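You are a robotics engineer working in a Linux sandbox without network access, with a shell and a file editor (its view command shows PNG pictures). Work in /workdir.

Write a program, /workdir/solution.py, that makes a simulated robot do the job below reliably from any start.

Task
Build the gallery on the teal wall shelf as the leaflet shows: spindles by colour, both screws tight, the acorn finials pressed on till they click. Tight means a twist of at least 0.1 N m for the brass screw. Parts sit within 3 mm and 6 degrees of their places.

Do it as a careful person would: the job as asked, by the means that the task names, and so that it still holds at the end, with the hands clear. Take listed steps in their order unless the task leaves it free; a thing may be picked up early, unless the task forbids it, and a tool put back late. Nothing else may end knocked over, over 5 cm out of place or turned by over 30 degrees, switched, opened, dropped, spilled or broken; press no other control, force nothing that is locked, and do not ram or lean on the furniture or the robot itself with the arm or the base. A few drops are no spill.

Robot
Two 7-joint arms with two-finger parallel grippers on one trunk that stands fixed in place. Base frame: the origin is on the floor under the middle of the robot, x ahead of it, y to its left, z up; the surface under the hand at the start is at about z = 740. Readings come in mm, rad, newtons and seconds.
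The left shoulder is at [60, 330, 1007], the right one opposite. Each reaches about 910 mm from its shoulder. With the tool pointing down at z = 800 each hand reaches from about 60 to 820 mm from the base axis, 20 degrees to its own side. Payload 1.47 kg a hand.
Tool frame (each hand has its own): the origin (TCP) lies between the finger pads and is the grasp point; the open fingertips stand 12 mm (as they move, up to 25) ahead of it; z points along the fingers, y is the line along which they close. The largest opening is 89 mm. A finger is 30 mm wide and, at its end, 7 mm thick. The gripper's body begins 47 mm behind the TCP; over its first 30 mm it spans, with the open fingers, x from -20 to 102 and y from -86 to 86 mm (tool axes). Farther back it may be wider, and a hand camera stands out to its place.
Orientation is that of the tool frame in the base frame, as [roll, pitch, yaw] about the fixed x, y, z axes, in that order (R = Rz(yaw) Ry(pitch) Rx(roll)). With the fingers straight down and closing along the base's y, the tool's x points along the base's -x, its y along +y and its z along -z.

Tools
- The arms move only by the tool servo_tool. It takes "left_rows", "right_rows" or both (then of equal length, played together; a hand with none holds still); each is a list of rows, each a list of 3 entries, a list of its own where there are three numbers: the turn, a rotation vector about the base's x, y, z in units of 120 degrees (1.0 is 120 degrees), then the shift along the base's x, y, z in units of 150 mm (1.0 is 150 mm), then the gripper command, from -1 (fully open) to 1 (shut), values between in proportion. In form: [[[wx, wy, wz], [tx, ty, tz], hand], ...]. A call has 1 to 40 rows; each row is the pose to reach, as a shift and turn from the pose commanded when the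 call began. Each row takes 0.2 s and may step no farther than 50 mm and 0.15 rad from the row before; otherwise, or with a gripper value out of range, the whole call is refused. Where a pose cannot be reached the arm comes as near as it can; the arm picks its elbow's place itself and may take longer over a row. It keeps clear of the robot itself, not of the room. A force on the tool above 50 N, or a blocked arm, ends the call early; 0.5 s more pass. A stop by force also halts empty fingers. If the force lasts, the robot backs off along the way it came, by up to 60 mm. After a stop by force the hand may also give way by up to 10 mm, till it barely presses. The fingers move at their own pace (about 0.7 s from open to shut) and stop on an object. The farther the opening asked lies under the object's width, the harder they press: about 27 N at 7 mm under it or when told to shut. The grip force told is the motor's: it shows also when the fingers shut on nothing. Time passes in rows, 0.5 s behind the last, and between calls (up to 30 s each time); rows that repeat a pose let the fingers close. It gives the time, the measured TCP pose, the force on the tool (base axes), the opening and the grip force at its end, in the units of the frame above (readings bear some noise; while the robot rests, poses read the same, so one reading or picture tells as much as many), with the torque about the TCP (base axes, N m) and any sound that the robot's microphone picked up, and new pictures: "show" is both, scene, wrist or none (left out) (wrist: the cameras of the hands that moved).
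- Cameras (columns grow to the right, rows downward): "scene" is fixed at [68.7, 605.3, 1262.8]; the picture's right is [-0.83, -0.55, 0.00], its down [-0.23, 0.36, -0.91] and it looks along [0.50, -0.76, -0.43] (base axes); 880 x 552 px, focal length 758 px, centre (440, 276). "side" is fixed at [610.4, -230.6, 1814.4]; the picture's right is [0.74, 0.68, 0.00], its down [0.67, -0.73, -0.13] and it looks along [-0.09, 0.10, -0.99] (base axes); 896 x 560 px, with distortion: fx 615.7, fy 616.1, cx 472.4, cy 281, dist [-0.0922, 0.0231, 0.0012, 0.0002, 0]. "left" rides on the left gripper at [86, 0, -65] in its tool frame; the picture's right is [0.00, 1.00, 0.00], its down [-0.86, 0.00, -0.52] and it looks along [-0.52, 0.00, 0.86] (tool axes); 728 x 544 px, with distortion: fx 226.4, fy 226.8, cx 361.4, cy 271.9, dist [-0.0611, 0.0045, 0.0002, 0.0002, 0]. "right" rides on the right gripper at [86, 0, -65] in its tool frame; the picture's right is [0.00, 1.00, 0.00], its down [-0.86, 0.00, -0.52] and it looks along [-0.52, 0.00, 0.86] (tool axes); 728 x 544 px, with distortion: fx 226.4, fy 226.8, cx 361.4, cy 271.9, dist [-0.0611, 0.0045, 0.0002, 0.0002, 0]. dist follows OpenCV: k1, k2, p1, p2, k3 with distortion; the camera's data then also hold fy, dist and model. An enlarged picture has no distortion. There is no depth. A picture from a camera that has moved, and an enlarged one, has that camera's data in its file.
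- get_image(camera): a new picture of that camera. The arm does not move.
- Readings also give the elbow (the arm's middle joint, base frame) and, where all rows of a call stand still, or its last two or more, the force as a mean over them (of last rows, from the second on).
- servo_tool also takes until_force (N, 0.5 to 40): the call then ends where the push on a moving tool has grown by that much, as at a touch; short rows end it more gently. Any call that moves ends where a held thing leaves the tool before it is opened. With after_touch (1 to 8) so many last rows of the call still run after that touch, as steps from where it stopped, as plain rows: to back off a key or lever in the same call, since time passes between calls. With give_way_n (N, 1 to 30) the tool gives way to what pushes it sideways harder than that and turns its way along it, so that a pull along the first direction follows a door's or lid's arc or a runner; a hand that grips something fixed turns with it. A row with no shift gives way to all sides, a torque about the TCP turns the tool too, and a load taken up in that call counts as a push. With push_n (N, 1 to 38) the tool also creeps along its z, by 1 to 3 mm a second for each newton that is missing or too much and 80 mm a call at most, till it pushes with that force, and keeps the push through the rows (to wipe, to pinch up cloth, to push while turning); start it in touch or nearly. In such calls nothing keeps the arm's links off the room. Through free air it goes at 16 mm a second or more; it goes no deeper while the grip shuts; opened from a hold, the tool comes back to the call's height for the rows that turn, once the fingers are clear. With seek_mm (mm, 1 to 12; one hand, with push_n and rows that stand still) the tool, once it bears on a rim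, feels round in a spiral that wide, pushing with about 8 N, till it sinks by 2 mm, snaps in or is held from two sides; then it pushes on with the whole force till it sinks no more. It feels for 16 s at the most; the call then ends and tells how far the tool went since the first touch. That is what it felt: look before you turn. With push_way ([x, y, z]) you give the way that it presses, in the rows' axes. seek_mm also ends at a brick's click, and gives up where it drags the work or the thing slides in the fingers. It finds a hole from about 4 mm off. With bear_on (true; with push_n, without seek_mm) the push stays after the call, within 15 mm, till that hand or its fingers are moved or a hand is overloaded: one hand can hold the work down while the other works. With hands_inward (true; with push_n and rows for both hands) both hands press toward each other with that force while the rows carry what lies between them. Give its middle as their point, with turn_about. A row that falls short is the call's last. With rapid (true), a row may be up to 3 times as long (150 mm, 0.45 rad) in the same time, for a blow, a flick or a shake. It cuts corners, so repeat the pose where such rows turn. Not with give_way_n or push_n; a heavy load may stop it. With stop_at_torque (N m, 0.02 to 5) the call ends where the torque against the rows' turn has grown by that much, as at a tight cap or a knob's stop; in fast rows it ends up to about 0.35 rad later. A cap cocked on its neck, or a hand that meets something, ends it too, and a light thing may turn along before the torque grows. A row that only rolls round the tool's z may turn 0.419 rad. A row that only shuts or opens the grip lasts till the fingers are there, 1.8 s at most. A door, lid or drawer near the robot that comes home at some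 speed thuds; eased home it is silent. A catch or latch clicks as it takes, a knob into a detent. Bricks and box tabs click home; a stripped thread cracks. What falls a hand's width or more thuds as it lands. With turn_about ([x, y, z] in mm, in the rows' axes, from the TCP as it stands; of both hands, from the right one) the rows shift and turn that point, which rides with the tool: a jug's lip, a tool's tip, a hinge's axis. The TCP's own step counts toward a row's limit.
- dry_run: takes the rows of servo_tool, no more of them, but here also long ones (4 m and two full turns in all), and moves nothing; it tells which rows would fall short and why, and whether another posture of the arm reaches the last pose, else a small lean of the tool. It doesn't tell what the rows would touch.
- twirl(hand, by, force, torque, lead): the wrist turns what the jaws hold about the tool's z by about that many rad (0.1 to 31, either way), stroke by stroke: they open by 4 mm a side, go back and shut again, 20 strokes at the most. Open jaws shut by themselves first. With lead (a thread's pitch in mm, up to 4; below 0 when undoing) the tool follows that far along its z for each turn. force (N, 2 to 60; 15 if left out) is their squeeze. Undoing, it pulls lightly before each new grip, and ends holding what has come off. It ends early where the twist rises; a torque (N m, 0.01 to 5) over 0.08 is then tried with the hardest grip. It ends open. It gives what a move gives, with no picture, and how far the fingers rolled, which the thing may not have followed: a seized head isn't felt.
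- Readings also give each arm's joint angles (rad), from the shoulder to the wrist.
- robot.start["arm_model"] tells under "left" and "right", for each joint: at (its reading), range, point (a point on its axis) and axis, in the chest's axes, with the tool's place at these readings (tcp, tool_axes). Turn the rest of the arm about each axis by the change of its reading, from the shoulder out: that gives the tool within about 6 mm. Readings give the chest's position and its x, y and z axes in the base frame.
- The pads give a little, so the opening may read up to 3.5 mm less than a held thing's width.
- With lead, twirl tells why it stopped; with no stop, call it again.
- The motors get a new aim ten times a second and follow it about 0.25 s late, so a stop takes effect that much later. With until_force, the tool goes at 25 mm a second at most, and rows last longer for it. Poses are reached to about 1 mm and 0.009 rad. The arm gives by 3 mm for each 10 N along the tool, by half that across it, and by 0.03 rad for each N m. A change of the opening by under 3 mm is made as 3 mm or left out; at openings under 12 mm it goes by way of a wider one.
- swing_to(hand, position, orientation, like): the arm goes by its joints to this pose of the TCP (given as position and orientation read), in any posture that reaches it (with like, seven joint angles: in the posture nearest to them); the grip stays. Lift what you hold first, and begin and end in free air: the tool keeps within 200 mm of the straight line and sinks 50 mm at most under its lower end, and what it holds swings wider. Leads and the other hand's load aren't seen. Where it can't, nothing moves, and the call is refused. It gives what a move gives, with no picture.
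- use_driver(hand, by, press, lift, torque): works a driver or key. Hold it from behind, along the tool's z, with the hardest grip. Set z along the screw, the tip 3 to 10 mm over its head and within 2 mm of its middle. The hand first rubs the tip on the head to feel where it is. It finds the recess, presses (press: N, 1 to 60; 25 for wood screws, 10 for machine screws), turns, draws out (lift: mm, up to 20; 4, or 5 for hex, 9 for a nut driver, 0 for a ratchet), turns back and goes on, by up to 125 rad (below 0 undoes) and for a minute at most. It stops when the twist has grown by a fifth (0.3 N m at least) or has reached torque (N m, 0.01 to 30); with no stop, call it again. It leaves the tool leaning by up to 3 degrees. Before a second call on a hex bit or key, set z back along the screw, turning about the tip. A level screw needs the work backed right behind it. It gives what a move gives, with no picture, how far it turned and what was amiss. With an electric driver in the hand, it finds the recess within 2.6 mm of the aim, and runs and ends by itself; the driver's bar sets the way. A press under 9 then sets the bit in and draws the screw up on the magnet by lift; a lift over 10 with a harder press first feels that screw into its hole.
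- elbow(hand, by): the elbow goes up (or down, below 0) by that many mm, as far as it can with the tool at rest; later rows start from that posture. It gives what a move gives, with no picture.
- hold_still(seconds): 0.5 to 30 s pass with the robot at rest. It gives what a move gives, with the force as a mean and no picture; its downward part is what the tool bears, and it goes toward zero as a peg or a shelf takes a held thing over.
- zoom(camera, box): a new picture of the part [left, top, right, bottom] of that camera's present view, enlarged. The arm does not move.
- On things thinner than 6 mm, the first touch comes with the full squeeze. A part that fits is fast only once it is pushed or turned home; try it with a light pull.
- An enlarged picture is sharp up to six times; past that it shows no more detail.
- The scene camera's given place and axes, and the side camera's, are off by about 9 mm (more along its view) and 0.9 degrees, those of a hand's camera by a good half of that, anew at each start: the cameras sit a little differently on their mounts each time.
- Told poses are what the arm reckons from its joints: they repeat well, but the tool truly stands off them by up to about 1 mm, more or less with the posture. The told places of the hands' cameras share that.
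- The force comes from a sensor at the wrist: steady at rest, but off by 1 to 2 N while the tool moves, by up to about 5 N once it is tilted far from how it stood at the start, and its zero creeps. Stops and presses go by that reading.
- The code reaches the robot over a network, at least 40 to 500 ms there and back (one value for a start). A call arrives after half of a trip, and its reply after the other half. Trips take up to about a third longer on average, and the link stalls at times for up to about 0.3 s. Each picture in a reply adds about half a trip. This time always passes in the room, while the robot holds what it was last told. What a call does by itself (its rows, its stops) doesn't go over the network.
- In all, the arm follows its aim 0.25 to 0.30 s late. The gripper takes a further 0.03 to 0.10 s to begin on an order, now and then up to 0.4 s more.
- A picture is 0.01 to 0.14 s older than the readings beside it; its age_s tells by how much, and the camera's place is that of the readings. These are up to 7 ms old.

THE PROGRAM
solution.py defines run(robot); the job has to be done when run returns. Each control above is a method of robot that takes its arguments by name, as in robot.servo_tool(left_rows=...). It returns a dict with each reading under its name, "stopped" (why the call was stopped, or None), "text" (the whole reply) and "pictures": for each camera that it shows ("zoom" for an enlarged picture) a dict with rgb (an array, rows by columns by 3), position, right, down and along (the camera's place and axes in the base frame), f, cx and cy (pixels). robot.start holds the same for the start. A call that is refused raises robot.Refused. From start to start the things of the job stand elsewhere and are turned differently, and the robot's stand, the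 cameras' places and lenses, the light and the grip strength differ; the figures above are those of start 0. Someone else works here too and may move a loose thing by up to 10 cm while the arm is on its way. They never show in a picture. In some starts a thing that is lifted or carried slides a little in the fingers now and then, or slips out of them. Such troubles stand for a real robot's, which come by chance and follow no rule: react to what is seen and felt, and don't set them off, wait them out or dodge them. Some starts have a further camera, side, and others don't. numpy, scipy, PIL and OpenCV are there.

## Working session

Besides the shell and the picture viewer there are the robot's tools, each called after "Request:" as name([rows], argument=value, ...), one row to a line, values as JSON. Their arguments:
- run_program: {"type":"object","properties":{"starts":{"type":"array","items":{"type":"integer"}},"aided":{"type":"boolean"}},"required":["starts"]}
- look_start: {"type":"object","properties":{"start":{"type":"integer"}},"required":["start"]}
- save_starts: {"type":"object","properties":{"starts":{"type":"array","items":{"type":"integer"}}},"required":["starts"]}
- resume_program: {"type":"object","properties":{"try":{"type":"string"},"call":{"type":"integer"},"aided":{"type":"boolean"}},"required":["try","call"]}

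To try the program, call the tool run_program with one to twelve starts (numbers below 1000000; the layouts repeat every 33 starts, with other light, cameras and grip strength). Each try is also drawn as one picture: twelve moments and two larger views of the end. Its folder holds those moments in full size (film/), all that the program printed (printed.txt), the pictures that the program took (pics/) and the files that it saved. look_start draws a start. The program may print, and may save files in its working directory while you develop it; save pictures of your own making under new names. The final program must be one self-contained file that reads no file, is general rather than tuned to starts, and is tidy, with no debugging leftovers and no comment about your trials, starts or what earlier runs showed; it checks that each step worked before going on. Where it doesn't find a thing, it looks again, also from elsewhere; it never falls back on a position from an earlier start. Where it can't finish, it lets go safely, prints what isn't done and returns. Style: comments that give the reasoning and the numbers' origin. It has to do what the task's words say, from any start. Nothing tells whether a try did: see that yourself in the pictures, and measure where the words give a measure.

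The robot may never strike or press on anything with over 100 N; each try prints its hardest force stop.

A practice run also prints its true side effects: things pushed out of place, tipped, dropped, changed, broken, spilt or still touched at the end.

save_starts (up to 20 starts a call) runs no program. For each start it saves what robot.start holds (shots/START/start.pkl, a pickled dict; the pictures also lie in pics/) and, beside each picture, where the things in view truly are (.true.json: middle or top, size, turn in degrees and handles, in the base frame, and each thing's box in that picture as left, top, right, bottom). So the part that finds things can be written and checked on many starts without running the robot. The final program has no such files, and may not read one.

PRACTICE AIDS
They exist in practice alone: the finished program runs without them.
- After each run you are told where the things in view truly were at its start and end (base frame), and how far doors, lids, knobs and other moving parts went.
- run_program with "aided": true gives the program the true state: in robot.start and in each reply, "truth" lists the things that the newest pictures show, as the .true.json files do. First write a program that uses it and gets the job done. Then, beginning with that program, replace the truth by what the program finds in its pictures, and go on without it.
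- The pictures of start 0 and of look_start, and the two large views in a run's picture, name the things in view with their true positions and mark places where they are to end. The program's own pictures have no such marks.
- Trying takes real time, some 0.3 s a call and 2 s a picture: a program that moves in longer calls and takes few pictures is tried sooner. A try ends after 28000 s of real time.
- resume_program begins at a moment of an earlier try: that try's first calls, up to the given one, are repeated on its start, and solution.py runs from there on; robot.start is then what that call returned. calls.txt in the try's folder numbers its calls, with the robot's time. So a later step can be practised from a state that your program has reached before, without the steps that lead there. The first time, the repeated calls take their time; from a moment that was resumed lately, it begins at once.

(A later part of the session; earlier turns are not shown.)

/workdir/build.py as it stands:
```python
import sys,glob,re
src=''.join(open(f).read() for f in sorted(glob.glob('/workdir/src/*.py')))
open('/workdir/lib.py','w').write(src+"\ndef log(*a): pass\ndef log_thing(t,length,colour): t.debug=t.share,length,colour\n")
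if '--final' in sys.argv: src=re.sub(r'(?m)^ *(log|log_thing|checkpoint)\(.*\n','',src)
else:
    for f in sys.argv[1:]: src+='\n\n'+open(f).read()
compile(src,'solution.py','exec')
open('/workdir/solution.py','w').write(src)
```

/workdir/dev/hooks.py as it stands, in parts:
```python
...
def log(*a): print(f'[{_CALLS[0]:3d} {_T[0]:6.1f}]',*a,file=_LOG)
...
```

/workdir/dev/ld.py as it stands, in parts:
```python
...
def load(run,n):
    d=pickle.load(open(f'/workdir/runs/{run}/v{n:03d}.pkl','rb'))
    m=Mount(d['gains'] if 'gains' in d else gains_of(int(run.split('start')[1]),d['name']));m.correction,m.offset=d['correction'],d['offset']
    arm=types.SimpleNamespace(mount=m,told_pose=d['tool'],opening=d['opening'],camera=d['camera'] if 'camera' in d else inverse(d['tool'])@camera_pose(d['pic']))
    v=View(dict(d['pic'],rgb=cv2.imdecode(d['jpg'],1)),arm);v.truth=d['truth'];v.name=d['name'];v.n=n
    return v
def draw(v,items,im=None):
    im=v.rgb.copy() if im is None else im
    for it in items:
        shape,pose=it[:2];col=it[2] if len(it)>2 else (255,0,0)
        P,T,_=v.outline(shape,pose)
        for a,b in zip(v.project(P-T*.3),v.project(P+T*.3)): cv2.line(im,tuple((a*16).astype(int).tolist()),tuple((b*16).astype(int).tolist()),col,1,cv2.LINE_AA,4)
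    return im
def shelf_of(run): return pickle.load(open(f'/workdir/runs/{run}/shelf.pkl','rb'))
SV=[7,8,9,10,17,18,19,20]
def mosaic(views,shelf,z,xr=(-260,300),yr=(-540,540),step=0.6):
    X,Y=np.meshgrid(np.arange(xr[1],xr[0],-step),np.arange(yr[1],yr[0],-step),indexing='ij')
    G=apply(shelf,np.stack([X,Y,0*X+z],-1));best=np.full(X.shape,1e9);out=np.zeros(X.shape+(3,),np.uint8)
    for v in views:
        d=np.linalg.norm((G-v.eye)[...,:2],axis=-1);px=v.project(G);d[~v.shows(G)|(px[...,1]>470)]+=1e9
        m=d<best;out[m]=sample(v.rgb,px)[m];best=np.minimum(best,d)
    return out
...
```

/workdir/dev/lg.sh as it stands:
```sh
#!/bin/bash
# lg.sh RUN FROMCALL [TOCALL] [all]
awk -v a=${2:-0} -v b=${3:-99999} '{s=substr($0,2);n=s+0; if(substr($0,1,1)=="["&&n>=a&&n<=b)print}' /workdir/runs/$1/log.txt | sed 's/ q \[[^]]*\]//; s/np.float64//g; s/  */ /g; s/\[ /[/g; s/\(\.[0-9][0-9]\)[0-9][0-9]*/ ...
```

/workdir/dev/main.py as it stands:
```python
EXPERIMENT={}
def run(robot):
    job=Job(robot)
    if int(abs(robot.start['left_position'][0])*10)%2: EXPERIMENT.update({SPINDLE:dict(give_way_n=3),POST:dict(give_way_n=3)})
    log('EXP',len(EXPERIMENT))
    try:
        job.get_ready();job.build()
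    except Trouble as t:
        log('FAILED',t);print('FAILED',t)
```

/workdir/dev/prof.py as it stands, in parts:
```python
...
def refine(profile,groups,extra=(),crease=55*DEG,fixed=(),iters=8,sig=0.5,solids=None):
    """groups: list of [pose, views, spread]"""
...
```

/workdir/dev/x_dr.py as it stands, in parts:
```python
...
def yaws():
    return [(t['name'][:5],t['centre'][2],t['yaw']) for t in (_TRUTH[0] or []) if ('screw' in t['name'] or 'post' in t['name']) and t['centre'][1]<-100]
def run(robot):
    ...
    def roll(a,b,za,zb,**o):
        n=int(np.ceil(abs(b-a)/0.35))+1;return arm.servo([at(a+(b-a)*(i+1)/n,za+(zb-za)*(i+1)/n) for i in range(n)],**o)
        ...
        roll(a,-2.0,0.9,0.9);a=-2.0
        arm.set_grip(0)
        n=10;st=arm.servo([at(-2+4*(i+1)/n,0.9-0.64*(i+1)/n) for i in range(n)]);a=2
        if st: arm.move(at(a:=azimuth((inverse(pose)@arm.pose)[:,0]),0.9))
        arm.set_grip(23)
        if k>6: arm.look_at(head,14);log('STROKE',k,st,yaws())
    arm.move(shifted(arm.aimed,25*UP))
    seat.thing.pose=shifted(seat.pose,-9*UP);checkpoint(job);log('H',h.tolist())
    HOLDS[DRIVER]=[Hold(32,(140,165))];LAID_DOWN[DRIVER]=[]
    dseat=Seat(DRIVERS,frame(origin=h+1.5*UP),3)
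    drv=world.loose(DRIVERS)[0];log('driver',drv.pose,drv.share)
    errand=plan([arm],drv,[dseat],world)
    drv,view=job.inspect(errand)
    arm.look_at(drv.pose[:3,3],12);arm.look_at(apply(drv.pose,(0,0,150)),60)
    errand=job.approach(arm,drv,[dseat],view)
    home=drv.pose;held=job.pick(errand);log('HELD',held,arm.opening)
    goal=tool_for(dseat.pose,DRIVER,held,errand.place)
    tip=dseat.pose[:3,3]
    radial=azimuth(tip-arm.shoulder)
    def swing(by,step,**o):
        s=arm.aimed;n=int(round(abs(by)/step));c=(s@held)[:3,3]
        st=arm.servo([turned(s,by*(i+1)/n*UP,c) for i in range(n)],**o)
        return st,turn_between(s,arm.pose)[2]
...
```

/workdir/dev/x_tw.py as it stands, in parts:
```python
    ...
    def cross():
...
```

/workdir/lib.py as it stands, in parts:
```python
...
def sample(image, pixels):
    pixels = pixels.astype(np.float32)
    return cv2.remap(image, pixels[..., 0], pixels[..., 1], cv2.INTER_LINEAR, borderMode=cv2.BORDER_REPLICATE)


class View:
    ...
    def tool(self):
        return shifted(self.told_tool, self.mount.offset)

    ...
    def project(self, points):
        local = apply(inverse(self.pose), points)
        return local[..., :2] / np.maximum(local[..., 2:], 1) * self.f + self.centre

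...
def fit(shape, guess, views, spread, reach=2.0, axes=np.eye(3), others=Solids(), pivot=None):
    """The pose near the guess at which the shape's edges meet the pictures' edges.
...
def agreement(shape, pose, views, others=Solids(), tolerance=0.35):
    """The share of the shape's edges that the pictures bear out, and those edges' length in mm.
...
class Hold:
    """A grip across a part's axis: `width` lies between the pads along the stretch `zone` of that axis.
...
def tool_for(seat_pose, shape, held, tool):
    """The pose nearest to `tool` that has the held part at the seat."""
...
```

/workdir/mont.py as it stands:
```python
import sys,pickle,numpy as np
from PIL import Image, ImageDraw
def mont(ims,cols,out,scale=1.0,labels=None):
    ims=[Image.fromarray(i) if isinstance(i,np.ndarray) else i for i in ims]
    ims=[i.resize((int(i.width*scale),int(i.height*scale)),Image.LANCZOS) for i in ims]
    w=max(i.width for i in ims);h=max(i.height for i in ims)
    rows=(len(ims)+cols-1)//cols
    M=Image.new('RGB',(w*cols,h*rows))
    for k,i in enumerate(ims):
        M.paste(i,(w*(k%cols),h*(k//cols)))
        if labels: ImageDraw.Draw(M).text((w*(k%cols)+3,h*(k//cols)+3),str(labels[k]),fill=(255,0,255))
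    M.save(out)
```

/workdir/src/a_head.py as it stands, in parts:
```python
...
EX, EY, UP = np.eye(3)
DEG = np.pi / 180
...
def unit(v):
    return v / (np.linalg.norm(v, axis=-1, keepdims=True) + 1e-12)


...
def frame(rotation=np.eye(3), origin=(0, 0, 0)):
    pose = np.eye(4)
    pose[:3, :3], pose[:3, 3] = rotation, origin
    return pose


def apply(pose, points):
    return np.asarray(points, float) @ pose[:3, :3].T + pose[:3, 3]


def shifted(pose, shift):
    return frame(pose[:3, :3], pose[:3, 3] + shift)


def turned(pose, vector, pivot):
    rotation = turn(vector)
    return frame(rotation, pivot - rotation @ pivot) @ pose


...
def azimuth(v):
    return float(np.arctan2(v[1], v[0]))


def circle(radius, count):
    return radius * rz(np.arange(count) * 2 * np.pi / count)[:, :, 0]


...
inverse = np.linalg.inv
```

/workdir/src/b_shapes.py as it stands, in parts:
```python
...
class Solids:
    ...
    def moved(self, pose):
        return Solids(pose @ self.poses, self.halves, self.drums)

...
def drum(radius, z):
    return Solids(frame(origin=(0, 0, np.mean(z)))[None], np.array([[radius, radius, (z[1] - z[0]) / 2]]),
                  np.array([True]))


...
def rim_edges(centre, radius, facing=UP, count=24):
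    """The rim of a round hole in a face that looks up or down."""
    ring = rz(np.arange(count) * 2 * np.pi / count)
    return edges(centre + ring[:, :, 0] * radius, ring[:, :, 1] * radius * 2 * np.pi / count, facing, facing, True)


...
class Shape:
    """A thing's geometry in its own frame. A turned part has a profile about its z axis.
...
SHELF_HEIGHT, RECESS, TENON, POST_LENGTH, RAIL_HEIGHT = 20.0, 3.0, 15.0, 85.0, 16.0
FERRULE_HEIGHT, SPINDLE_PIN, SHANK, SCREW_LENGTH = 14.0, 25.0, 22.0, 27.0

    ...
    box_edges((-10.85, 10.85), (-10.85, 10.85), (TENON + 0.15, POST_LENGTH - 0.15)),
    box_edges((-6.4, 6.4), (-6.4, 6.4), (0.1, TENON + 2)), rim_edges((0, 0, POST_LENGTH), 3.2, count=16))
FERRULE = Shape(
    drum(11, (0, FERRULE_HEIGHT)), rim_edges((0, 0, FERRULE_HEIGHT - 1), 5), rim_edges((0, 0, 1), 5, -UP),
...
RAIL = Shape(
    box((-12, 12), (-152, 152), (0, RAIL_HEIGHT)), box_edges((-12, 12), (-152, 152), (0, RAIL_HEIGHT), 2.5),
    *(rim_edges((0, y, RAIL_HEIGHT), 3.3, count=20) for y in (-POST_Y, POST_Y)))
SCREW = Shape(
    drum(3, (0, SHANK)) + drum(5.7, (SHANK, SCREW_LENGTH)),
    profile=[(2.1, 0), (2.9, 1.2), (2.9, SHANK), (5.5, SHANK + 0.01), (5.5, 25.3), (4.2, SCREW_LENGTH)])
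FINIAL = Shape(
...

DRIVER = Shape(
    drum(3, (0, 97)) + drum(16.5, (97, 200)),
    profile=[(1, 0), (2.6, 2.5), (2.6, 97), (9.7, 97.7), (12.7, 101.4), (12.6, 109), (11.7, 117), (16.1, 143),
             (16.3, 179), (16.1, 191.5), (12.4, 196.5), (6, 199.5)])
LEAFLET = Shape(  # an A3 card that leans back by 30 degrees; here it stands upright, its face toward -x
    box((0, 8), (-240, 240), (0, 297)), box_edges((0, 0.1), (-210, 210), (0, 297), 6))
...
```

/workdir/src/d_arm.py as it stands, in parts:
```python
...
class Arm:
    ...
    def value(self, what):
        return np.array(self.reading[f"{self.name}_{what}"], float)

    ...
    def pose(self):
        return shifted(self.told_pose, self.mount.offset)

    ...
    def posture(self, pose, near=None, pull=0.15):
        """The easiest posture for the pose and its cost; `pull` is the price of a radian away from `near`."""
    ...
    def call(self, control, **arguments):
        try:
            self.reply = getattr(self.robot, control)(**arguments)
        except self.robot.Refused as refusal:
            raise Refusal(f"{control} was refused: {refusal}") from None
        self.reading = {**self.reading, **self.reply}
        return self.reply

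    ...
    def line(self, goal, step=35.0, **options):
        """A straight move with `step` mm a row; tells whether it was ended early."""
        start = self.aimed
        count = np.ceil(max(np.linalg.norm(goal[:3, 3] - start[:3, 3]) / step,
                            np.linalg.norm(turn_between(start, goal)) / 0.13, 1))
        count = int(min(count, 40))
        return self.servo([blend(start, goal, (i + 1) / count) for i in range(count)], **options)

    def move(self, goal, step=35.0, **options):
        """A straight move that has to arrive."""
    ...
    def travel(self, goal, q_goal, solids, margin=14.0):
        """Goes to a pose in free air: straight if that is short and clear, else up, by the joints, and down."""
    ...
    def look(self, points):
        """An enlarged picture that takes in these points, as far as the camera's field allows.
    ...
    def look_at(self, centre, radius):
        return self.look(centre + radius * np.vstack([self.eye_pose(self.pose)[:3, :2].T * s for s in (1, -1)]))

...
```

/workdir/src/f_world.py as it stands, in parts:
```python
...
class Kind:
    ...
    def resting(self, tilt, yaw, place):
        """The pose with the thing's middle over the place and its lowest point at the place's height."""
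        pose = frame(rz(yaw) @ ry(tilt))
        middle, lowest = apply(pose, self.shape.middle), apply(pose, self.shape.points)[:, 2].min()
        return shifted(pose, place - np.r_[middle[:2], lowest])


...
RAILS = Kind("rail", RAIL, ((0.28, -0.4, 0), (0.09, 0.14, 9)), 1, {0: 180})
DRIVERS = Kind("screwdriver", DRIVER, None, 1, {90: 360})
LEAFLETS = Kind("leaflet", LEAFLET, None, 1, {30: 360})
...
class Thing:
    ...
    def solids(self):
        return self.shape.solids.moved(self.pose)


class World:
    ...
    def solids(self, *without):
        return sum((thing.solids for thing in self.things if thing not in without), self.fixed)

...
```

```bash
cd /workdir; python3 - <<'E'
p='src/b_shapes.py';s=open(p).read()
a=s.index('DRIVER = Shape(');b=s.index('LEAFLET = Shape(')
s=s[:a]+'''DRIVER = Shape(
    drum(3, (0, 103)) + drum(13, (103, 130)) + drum(16.4, (130, 205.5)),
    profile=[(0.6, 0), (2.9, 3.6), (2.9, 103), (10, 104), (12.8, 107.5), (12.8, 114.8), (11.8, 123), (16.1, 148.5),
             (16.3, 185), (16, 198), (12.5, 202.7), (6.3, 205.5)])
'''+s[b:]
open(p,'w').write(s)
p='src/f_world.py';s=open(p).read()
s=s.replace('DRIVER, None, 1, {90: 360}','DRIVER, None, 1, {86: 360}');open(p,'w').write(s)
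p='dev/x_dr.py';s=open(p).read()
s=s.replace("Hold(32,(140,165))","Hold(32,(145,165))").replace("log('driver',drv.pose,drv.share)","drv.pose=DRIVERS.resting(86*DEG,azimuth(drv.pose[:3,2]),np.array([724,-363.5,world.board_top]))")
s=s.replace("    arm.look_at(drv.pose[:3,3],12);arm.look_at(apply(drv.pose,(0,0,150)),60)\n","")
s=s[:s.index("    lims=[")]+'''    def locate():
        nonlocal held
        view=arm.look(np.vstack([apply(arm.pose@held,[(0,0,0),(0,0,118)]),tip+circle(25,8)]));F=[]
        grip=apply(held,(0,0,155))
        for piv in np.arange(-3,3.1,1)*DEG:
            g=turned(held,piv*EY,grip)
            p=fit(DRIVER,view.tool@g,[view],(1.5,.5,1,.005,.015,.015),2,axes=view.tool[:3,:3],pivot=apply(view.tool,grip));F.append((agreement(DRIVER,p,[view])[0]-0.3*abs(piv),p))
        sh,p=max(F,key=lambda f:f[0]);held=inverse(view.tool)@p
        R=world.shelf@frame(origin=(0,0,70));err=fit(RAIL,R,[view],(2,2,.4,.003,.003,.005),3,pivot=head,others=DRIVER.solids.moved(p));hh=apply(err,(0,-135,16))
        log('tip in tool',held[:3,3],held[:3,2],'%.2f'%sh,'hole',hh-h,'tip-hole',p[:3,3]-hh);return hh
    for a0 in (-15,35,-60,0):
        goal=turned(goal,(radial+a0*DEG-azimuth(goal[:3,2]))*UP,tip)
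        over=shifted(goal,20*UP);q=arm.posture(over)[0];log('Q',q)
        arm.travel(over,q,world.solids())
        for piece in range(3):
            for gap in (8,4)[piece>0:]:
                hh=locate()
                goal=tool_for(frame(origin=hh+1.5*UP),DRIVER,held,arm.aimed);arm.move(shifted(goal,gap*UP),6)
            arm.call('hold_still',seconds=1)
            arm.line(shifted(goal,-6*UP),2,until_force=5);log('tip at',(arm.pose@held)[:3,3]-hh)
            st,by=swing(-0.4,0.05,push_n=10,push_way=[0,0,-1]);T=arm.value('ft_torque');F=arm.value('wrist_force');at=(arm.pose@held)[:3,3]-hh
            arm.look_at(tip,12);T2=arm.value('ft_torque')
            arm.aim=arm.told_pose;arm.move(shifted(arm.aimed,8*UP));arm.look_at(tip,12)
            log('SWING az %.0f'%(azimuth(arm.pose[:3,2])/DEG),st,'tip',at,yaws(),'T',T-arm.value('ft_torque'),T2[2]-arm.value('ft_torque')[2],F,arm.opening,arm.reading.get('heard'))
'''
s=s.replace("for a0 in (-15,35,-60,0):","for a0 in (-15,-30,60):")
open(p,'w').write(s)
E
python3 build.py dev/hooks.py dev/x_dr.py
```

```text
(no output)
```

Request:
resume_program(try="012_start14", call=559, aided=true)

```text
start 14: the program ran to its end; ended at 1127 s after 206 calls; force stops 0; side effects: gallery driver is still touched; picture: runs/018_start14/film.png
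truly, at the start (base frame, mm): china ferrule middle [434.0, -418.0, 756.0], turned 138.0 degrees; blue spindle middle [515.0, 217.0, 796.0], turned -90.0 degrees; china ferrule middle [514.0, -389.0, 756.0], turned -10.0 degrees; orange spindle middle [585.0, 247.0, 796.0], turned -90.0 degrees; china ferrule middle [430.0, -150.0, 756.0], turned -123.0 degrees; yellow spindle middle [515.0, 272.0, 796.0], turned -90.0 degrees; china ferrule middle [462.0, -516.0, 747.0], turned 132.0 degrees; orange spindle middle [515.0, 162.0, 796.0], turned -90.0 degrees; china ferrule middle [421.0, -281.0, 756.0], turned 65.0 degrees; blue spindle middle [585.0, 192.0, 796.0], turned -90.0 degrees; oak gallery rail middle [491.0, -37.0, 757.0], turned 95.0 degrees; square post middle [619.0, 310.0, 791.0], turned 140.0 degrees; square post middle [765.0, -125.0, 782.0], turned 156.0 degrees; brass screw middle [546.0, -313.0, 753.0], turned -118.0 degrees; acorn finial middle [543.0, -449.0, 759.0], turned -173.0 degrees; brass screw middle [651.0, -385.0, 753.0], turned 18.0 degrees
truly, at the end (base frame, mm): china ferrule middle [610.0, 7.0, 773.0], turned -147.0 degrees; blue spindle middle [611.0, -170.0, 801.0], turned -44.0 degrees; china ferrule middle [612.0, -168.0, 773.0], turned 8.0 degrees; orange spindle middle [611.0, -37.0, 800.0], turned -135.0 degrees; china ferrule middle [611.0, -125.0, 773.0], turned -69.0 degrees; yellow spindle middle [610.0, -80.0, 800.0], turned -101.0 degrees; china ferrule middle [610.0, -37.0, 773.0], turned -34.0 degrees; orange spindle middle [611.0, -126.0, 800.0], turned -105.0 degrees; china ferrule middle [610.0, -80.0, 773.0], turned 171.0 degrees; blue spindle middle [610.0, 7.0, 800.0], turned -165.0 degrees; oak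 gallery rail middle [608.0, -84.0, 853.0], turned 92.0 degrees; square post middle [607.0, 52.0, 803.0], turned -179.0 degrees; square post middle [612.0, -217.0, 797.0], turned 179.0 degrees; brass screw middle [612.0, -219.0, 846.0], turned -140.0 degrees; acorn finial middle [543.0, -449.0, 759.0], turned -173.0 degrees; brass screw middle [604.0, 50.0, 858.0], turned 164.0 degrees
```

```bash
cd /workdir; W=250 dev/lg.sh 018_start14 620 9999 | grep -v -E "^[0-9]+ r sv" | sed "s/('squar', 79[67].0, /P(/; s/('brass', 84[56].0, /S(/" | tail -50
```

```text
622 STROKE 10 False [P(176.0), S(-113.0)]
623 CHECKPOINT 623 15 cpu 2
623 H [608.09, -212.51, 855.27]
628 inspect screwdriver [723.47 -362.53 762.16] [-0. -1. 0.06] [0.79 464.72 1. ] moved [-0.53 0.97 -0.15]
628 plan right Hold 1.7 [723.28 -414.77 776.11] yaw -90 tilt -0 44 -> [608.09 -212.51 856.77] yaw 90 tilt 86
632 approach [723.39 -363.17 761.14] [-0. -1. 0.06] ((0.93), (356.66)) 1.80
634 picked [-154.57 0.21 22.69] [1. -0. -0.07] [-0.9 -0.2 0.2]
635 HELD [[0.07 -0. 1. -154.57]
635 Q [0.78 -0.15 -0.44 2.49 -2.58 0.82 2.69]
638 tip in tool [-154.06 0.53 25.05] [1. -0. -0.09] 0.80 hole [0.38 -1.11 0.06] tip-hole [1.3 0.44 21.51]
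641 tip in tool [-152.69 0.39 23.95] [1. -0. -0.09] 0.82 hole [0.34 -1.25 0.02] tip-hole [-0.76 0.15 11.11]
644 tip at [0.57 0.2 3.22]
651 SWING az -26 False tip [1.8 -0.69 2.51] [P(177.0), S(-112.0)] T [-0.3 0.02 -0.04] -0.05 [-1.2 -1.8 9.7] 33.1 None
653 tip in tool [-151.83 0.27 20.48] [1. 0. -0.07] 0.77 hole [0.18 -0.99 0.1 ] tip-hole [-1.38 0.29 11.25]
656 tip at [0.19 0.53 3.48]
663 SWING az -49 False tip [0.91 -0.52 3.11] [('squar', 805.0, 176.0), ('brass', 854.0, -124.0)] T [-0.45 0.14 0.12] 0.09 [-1.9 -0.8 9.3] 33.1 None
665 tip in tool [-151.16 -0.19 19.92] [1. 0. -0.07] 0.78 hole [1.23 -1.55 0.18] tip-hole [0.74 0.71 15.1 ]
668 tip at [0.45 -0.14 4.11]
675 SWING az -72 False tip [1.03 -0.72 4.61] [P(177.0), S(-128.0)] T [-0.16 0.2 0.02] 0.03 [-1.8 -0.1 10.1] 33.1 None
675 Q [-0.33 -0.05 0.8 2.41 -2.14 0.98 2.54]
680 tip in tool [-150.98 0.73 22. ] [1. -0. -0.08] 0.78 hole [1.35 -2.25 0.18] tip-hole [2.87 0.2 21.81]
683 tip in tool [-150.6 0.49 19.38] [1. -0. -0.06] 0.79 hole [1.16 -2.02 0.07] tip-hole [-2.04 0.4 9.88]
686 tip at [-0.09 0.13 5.39]
693 SWING az -41 False tip [1.14 -0.98 3.87] [P(177.0), S(-128.0)] T [-0.3 0.07 -0.08] -0.07 [-1.1 -1.5 8.2] 33.1 None
695 tip in tool [-149.97 0.3 18.22] [1. 0. -0.06] 0.83 hole [1.12 -1.94 0.16] tip-hole [0.67 0.3 14.79]
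698 tip at [1.16 0.23 4.93]
705 SWING az -63 False tip [1.26 -0.35 4.84] [('squar', 805.0, 177.0), ('brass', 854.0, -139.0)] T [-0.51 0.28 0.18] 0.16 [-2.6 -1.7 9.4] 33.1 None
707 tip in tool [-150.07 0.23 16.23] [1. 0. -0.05] 0.83 hole [1.14 -0.6 0.22] tip-hole [2.41 1.2 13.74]
711 tip at [0.6 -0.11 7.34]
718 SWING az -86 False tip [1.88 2.23 5.81] [('squar', 798.0, 179.0), S(-140.0)] T [-0.15 -0.15 0.03] 0.03 [0.6 -0.4 9.3] 33.1 None
718 Q [0.2 0.31 -0.49 2.06 1.67 1.61 -2.34]
720 REFUSED swing_to swing_to was refused: it found no way there; nothing moved
723 REFUSED swing_to swing_to was refused: it found no way there; nothing moved
728 tip in tool [-148.75 1.63 25.44] [0.99 -0.01 -0.11] 0.80 hole [2.7 -1.31 0.21] tip-hole [1.32 10.97 23.2 ]
731 tip in tool [-147.82 1.57 26.81] [0.99 -0.01 -0.12] 0.79 hole [-0.92 -1.1 0.21] tip-hole [4.91 1.42 10.42]
734 tip at [-0.67 0.76 6.29]
741 SWING az 49 False tip [2.06 0.52 5.81] [P(179.0), S(-140.0)] T [0.06 0. 0.09] 0.07 [-1.2 -0.5 9.1] 32.9 None
743 tip in tool [-147.77 0.75 23.7 ] [1. -0. -0.1] 0.78 hole [-0.59 -2.15 0.21] tip-hole [-2.16 0.89 15.4 ]
746 tip at [-0.04 0.47 6.54]
753 SWING az 26 False tip [2.59 0.79 6.24] [P(179.0), S(-140.0)] T [-0.1 -0.11 0.01] -0.00 [-0.4 -1.2 7.7] 32.9 None
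755 tip in tool [-148.33 -0.38 20.26] [1. 0. -0.08] 0.78 hole [1.22 -0.52 0.21] tip-hole [-1.69 -0.49 15.14]
758 tip at [1.99 0.46 6.13]
765 SWING az 14 False tip [3.65 -1.83 5.77] [P(179.0), S(-140.0)] T [-0.14 -0.02 -0.05] 0.0 [-1.2 -1.1 8.4] 32.9 None
```

```bash
cd /workdir
W=150 dev/lg.sh 012_start14 476 560 all | grep -E "view|inspect|approach|picked|INSERTED|plan" | cut -c1-130
```

```text
476 view 118 right f 618
481 view 119 right f 396
483 view 120 right f 1337
483 inspect screw [545.89 -313.08 753.78] [0.99 -0.04 0.12] [0.91 75.64 0.25] moved [-0.49 -0.42 -0.02]
483 plan right Hold 2.0 [566.46 -313.81 775.93] yaw -2 tilt -0 23 -> [608.36 -212.83 839.49] yaw 75 tilt 83
487 view 121 right f 1333
487 approach [545.94 -313.01 752.84] [0.99 -0.04 0.11] ((1.0), (64.81)) 1.08
489 picked [-33.65 -0.3 24.83] [0.99 0. -0.11] [-0.5 -0.3 -0.3]
496 view 122 right f 1034
499 view 123 right f 1128
503 view 124 right f 1130
503 INSERTED screw [-0.39 0.1 15.4 ] [-0.6 0.12 15.15] [-0.9 0. -0.4]
506 view 125 right f 1139
509 view 126 right f 1150
513 view 127 right f 1147
513 INSERTED screw [-0.15 -0.56 14.7 ] [-0.5 -0.99 14.59] [-1. 0.2 0.1]
516 view 128 right f 1156
519 view 129 right f 1155
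523 view 130 right f 1122
523 INSERTED screw [-0.15 0.83 -2.34] [-0.15 0.8 -2.64] [-1.2 -0.3 4.6]
527 view 131 right f 648
533 view 132 right f 396
535 view 133 right f 1337
535 inspect screw [650.67 -385.41 753.78] [-0.14 -0.98 0.12] [0.91 78.13 0.08] moved [0.06 -0.38 -0.02]
535 plan right Hold 2.3 [647.81 -405.8 775.92] yaw -98 tilt -0 23 -> [607.79 57.17 839.49] yaw 0 tilt 83
539 view 134 right f 1332
539 approach [650.77 -385.47 752.81] [-0.14 -0.99 0.11] ((1.0), (64.95)) 1.18
541 picked [-34.24 -0.52 24.63] [0.99 -0. -0.11] [-0.6 0.2 -0.2]
548 view 135 right f 1006
551 view 136 right f 1098
555 view 137 right f 1064
555 INSERTED screw [0.77 0.18 -2.78] [0.69 0.14 -3.01] [-0.3 -0.2 2.9]
559 view 138 right f 662
```

```bash
cd /workdir; python3 build.py dev/hooks.py dev/x_dr.py; cd dev; cat > t_sc.py <<'E'
from prof import *
from mont import mont
L=lambda *n:[load('012_start14',k) for k in n]
G=[]
for vs,mid,ax in ((L(120,121),(545.9,-313,752.8),(0.99,-0.04,0.11)),(L(133,134),(650.8,-385.5,752.8),(-.14,-.99,.11))):
    z=unit(np.array(ax));y=unit(np.cross(UP,z));p=frame(np.stack([np.cross(y,z),y,z],1),np.array(mid)-13.5*z)
    G.append([fit(SCREW,p,vs,(1,1,1,.03,.03,.03)),vs,np.array([1,1,1,.03,.03,.03])])
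for vs,h in ((L(122,123),(-33.65,0,24.83)),(L(135,136),(-34.2,0,24.6))):
    for v in vs:
        z=unit(np.array([.99,0,-.11]));p=v.tool@frame(np.stack([np.cross(EY,z),EY,z],1),h)
        G.append([fit(SCREW,p,[v],(1,.4,1,.02,.02,.02)),[v],np.array([.5,.5,.5,.02,.02,.02])])
p0=[(2.1,0),(2.9,1.2),(2.9,22.7),(5.5,22.71),(5.5,25.3),(4.3,27)]
S=refine(p0,G,sig=0.6,iters=10)
ims=[draw(G[0][1][0],[(S,G[0][0],(0,255,0))])[150:400,240:500],draw(G[3][1][0],[(S,G[3][0],(0,255,0))])]
v=load('012_start14',138);ims.append(v.rgb);ims.append(load('012_start14',137).rgb)
ims[0]=cv2.resize(ims[0],(566,544))
mont(ims,2,'/workdir/pics/m.png',0.7,list('abcd'))
E
python3 t_sc.py
```

```text
[0.73 0.83 0.97 0.97 0.97 0.95]
[(1.93, -0.28), (3.01, 1.35), (2.95, 22.7), (5.37, 22.71), (5.36, 25.7), (4.55, 26.71)]
```

View /workdir/pics/m.png

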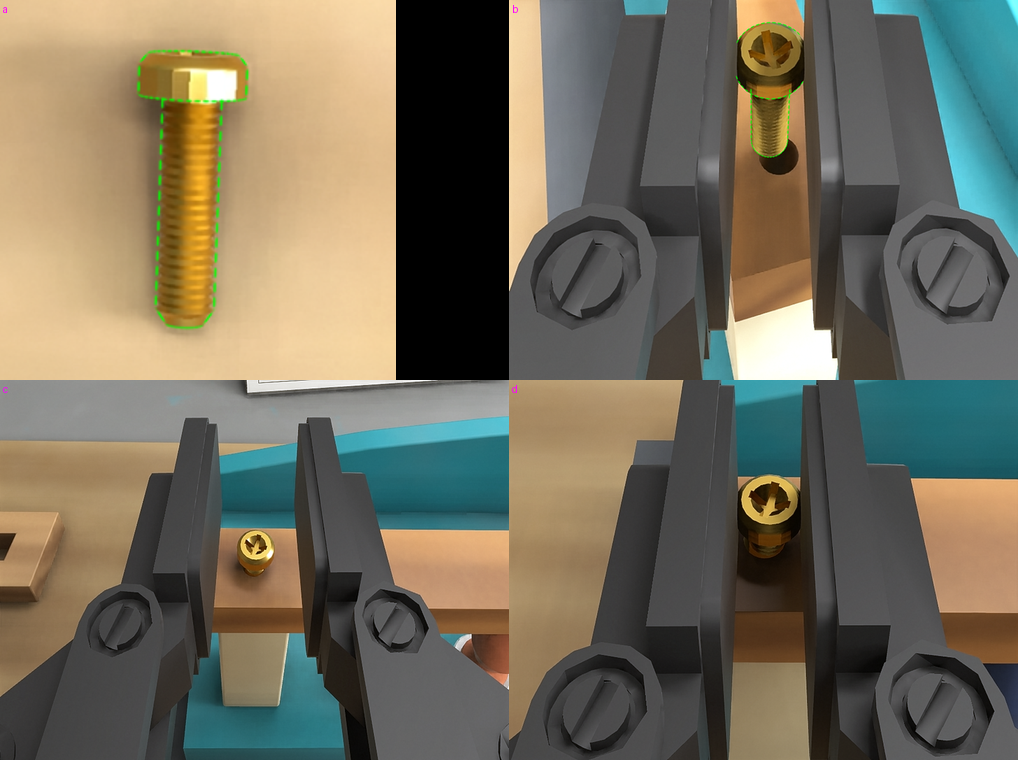

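```bash
cd /workdir; python3 - <<'E'
p='src/b_shapes.py';s=open(p).read()
s=s.replace("14.0, 25.0, 22.0, 27.0","14.0, 25.0, 23.0, 27.0")
s=s.replace('''    drum(3, (0, SHANK)) + drum(5.7, (SHANK, SCREW_LENGTH)),
    profile=[(2.1, 0), (2.9, 1.2), (2.9, SHANK), (5.5, SHANK + 0.01), (5.5, 25.3), (4.2, SCREW_LENGTH)])''','''    drum(3, (0, SHANK)) + drum(5.5, (SHANK, SCREW_LENGTH)),
    profile=[(1.9, 0), (2.95, 1.6), (2.95, SHANK), (5.4, SHANK + 0.01), (5.4, 26), (4.55, SCREW_LENGTH)])''')
s=s.replace("rim_edges((0, 0, POST_LENGTH), 3.2, count=16))","\n    *(rim_edges((0, 0, POST_LENGTH), radius, count=20) for radius in (3, 5)))").replace("TENON + 2)), \n","TENON + 2)),\n")
open(p,'w').write(s)
E
python3 build.py dev/hooks.py dev/main.py; cd dev; cat > t_hh.py <<'E'
from ld import *
from mont import mont
ims=[];lab=[]
for i in (0,1,2,7,8,9,10,11,12,14,15,18):
    run=f'009_start{i}';S=shelf_of(run);vs=[load(run,n) for n in SV[:4]]
    ims.append(cv2.resize(mosaic(vs,S,4,(85,150),(-420,-330),0.4),None,fx=1,fy=1));lab.append(f'{i} {S[0,3]:.0f},{S[1,3]:.0f}')
mont(ims,4,'/workdir/pics/m.png',1,lab)
E
python3 t_hh.py
```

```text
(no output)
```

View /workdir/pics/m.png

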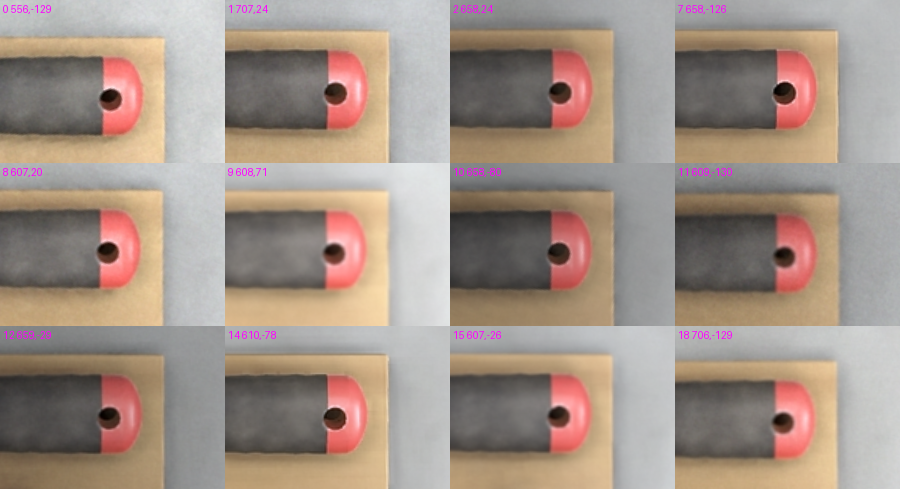

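```bash
cd /workdir/dev; cat > t_cr.py <<'E'
from ld import *
from mont import mont
import os
def cross_angle(view, top):
    n=96
    ring=[sample(view.lab, view.project(top+circle(r,n))[None])[0] for r in (3.05,3.3)]
    plain=np.mean([sample(view.lab, view.project(top+circle(r,n))[None])[0] for r in (4.0,4.2)],0)
    odd=np.linalg.norm(np.mean(ring,0)-plain,axis=1)
    fold=np.sort(odd.reshape(4,-1),0)[:3].mean(0)
    z=(fold*np.exp(2j*np.pi*np.arange(n//4)/(n//4))).sum()
    return np.angle(z)/4,abs(z)/fold.sum()
TOP=Shape(drum(5.4,(0,4)),rim_edges((0,0,4),2.85),profile=[(5.4,0),(5.4,3),(4.55,4)],crease=30*DEG)
ims=[];lab=[];E=[]
for run,ns in (('015_start14',range(140,153)),('017_start14',(141,142,143,149,159,168,157,167,176)),('018_start14',range(146,190))):
    for n in ns:
        if not os.path.exists(f'/workdir/runs/{run}/v{n:03d}.pkl'): continue
        v=load(run,n);t=[t for t in v.truth if t['name']=='brass screw' and t['centre'][1]<-100]
        if not t or t[0]['centre'][2]>846: continue
        t=t[0];h=np.array([608.2,-212.7,855.3])+(np.array(t['centre'])-(608,-213,845))*(1,1,0)
        if v.opening>30 and v.tool[2,3]-152<855+12: continue
        R=frame(origin=h+(0,135,-16));err=fit(RAIL,R,[v],(2,2,.4,.003,.003,.01),3,pivot=h);h=apply(err,(0,-135,16))
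        p=fit(TOP,frame(origin=h),[v],(.7,.7,.2,.005,.005,.01),1.2);top=apply(p,(0,0,4))
        a,c=cross_angle(v,top);e=(a/DEG-t['yaw']+45)%90-45;E.append(e)
        g=top+np.stack(np.meshgrid(np.arange(-7,7,.125),-np.arange(-7,7,.125),[0]),-1)[:,:,0];ims.append(sample(v.rgb,v.project(g)));lab.append(f'{n} {e:.0f} {c:.2f}')
print(np.array(E).round(),np.median(E))
mont(ims[8:44],9,'/workdir/pics/m.png',1,lab[8:44])
E
python3 t_cr.py
```

```text
[  2.  12.  14. -43. -44. -44.  43.   0.  -0.   1.   1. -43.  -1.  -2.  -0.  -0.  -1.   1.   0.   2.   1.   2.   2.   3.   3.  -1.   4.   3.  -0.   3.  -2.   2.  -3.  -1.  -1.  -1.] 0.29627002260671986
```

View /workdir/pics/m.png

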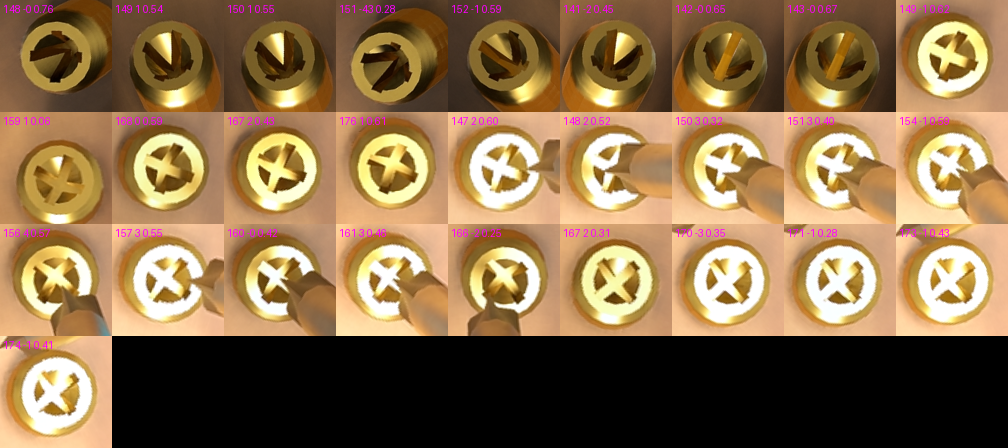

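```bash
cd /workdir/dev; python3 - <<'E'
s=open('t_cr.py').read()
a=s.index('def cross_angle');b=s.index('TOP=Shape')
s=s[:a]+'''def find_cross(view, top):
    """The middle of a screw's head near that point, the azimuth of its cross, and how clear that is (0 to 1)."""
    ticks = np.arange(-1.5, 1.51, 0.15)
    middles = top + np.stack(np.meshgrid(ticks, ticks, [0]), -1).reshape(-1, 3)
    rings = np.stack([sample(view.lab, view.project(middles[:, None] + circle(r, 120))) for r in (2.5, 3.25, 4.0)])
    odd = np.linalg.norm(rings - np.median(rings[2], axis=1)[:, None], axis=3)
    cone, slot, land = (odd / (odd + 8)).reshape(3, -1, 4, 30).mean(2)
    between = np.mean([np.roll(slot, k, 1) for k in range(8, 23)], 0)
    slots = np.mean([np.roll(slot, k, 1) for k in (-2, -1, 0, 1, 2)], 0)
    score = slots - between + (0.5 * cone - land).mean(1, keepdims=True)
    i, k = np.unravel_index(score.argmax(), score.shape)
    return middles[i], k * 3 * DEG, float((slots - between)[i, k])
'''+s[b:]
s=s.replace("p=fit(TOP,frame(origin=h),[v],(.7,.7,.2,.005,.005,.01),1.2);top=apply(p,(0,0,4))","").replace("a,c=cross_angle(v,top);","top,a,c=find_cross(v,h+4*UP);C.append(c);D.append(np.linalg.norm(top-h-4*UP));").replace("E=[]","E=[];C=[];D=[]").replace("np.median(E))","np.median(E));print(np.array(C),np.array(D).round(1))").replace("ims[8:44]","ims[:18]").replace("lab[8:44]","lab[:18]")
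open('t_cr.py','w').write(s)
E
python3 t_cr.py
```

```text
[ 4. 10. 16.  2. -6. -6.  4. -1. -4.  3.  5. -4.  3. -3. -5. -4. -1. -4. -5. -2.  1.  5.  5. -8. -8. -3.  2.  2. -7.  2. -4. -4.  5.  5.  2.  2.] 0.0
[0.55 0.17 0.19 0.23 0.13 0.13 0.14 0.62 0.66 0.54 0.54 0.65 0.54 0.55 0.52 0.49 0.16 0.4  0.37 0.24 0.26 0.46 0.14 0.18 0.16 0.39 0.26 0.38 0.23 0.16 0.32 0.35 0.57 0.53 0.57 0.52] [1.1 1.6 1.5 1.5 1.7 1.7 1.7 0.7 0.8 1.  0.8 1.3 1.1 0.3 0.5 0.5 0.4 1.5 0.3 1.5 0.3 0.2 0.2 2.1 2.1 0.3 2.  0.3 2.1 0.3 1.7 0.5 0.6 0.6 0.1 0.1]
```

```bash
cd /workdir/dev; python3 - <<'E'
s=open('t_cr.py').read()
a=s.index('def find_cross');b=s.index('TOP=Shape')
s=s[:a]+'''def find_cross(view, seat):
    guesses = [frame(origin=seat + way) for way in np.vstack([np.zeros(3), circle(1.5, 6)])]
    head = max((fit(TOP, guess, [view], (1, 1, 0.1, 0.005, 0.005, 0.01), 1.2) for guess in guesses),
               key=lambda pose: agreement(TOP, pose, [view], tolerance=0.25)[0])
    top = apply(head, 4 * UP)
    slots, face = (np.mean([sample(view.lab, view.project(top + circle(r, 96))[None])[0] for r in radii], 0)
                   for radii in ((3.1, 3.35), (4.0, 4.2)))
    quarters = np.linalg.norm(slots - face, axis=1).reshape(4, -1)
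    wave = np.sort(quarters, 0)[:3].mean(0) @ np.exp(2j * np.pi * np.arange(24) / 24)
    return top, np.angle(wave) / 4, agreement(TOP, head, [view], tolerance=0.25)[0]
'''+s[b:]
s=s.replace("find_cross(v,h+4*UP)","find_cross(v,h)")
open('t_cr.py','w').write(s)
E
python3 t_cr.py
```

```text
[ 2. -0.  0. -1. -1. -1. -1. -0. -0.  1.  1. -0. -2. -2. -0. -0. -1.  4.  0.  2.  1.  3.  2.  3.  2. -1.  5.  2. -0.  2. -3.  1. -3. -2. -1. -2.] -0.1400531664498601
[0.95 0.93 0.97 0.94 0.94 0.93 0.95 0.94 0.95 0.94 0.94 0.94 0.96 0.98 0.94 0.93 0.92 0.92 0.9  0.94 0.92 0.9  0.78 0.81 0.81 0.9  0.86 0.9  0.85 0.87 0.92 0.95 0.93 0.94 0.92 0.93] [0.9 2.2 2.2 2.2 2.2 2.2 2.2 0.7 0.9 0.9 0.9 1.3 1.  0.4 0.5 0.5 0.3 1.5 0.3 0.3 0.2 0.2 0.2 0.2 0.2 0.2 0.2 0.2 0.2 0.2 0.1 0.3 0.5 0.5 0.  0. ]
```

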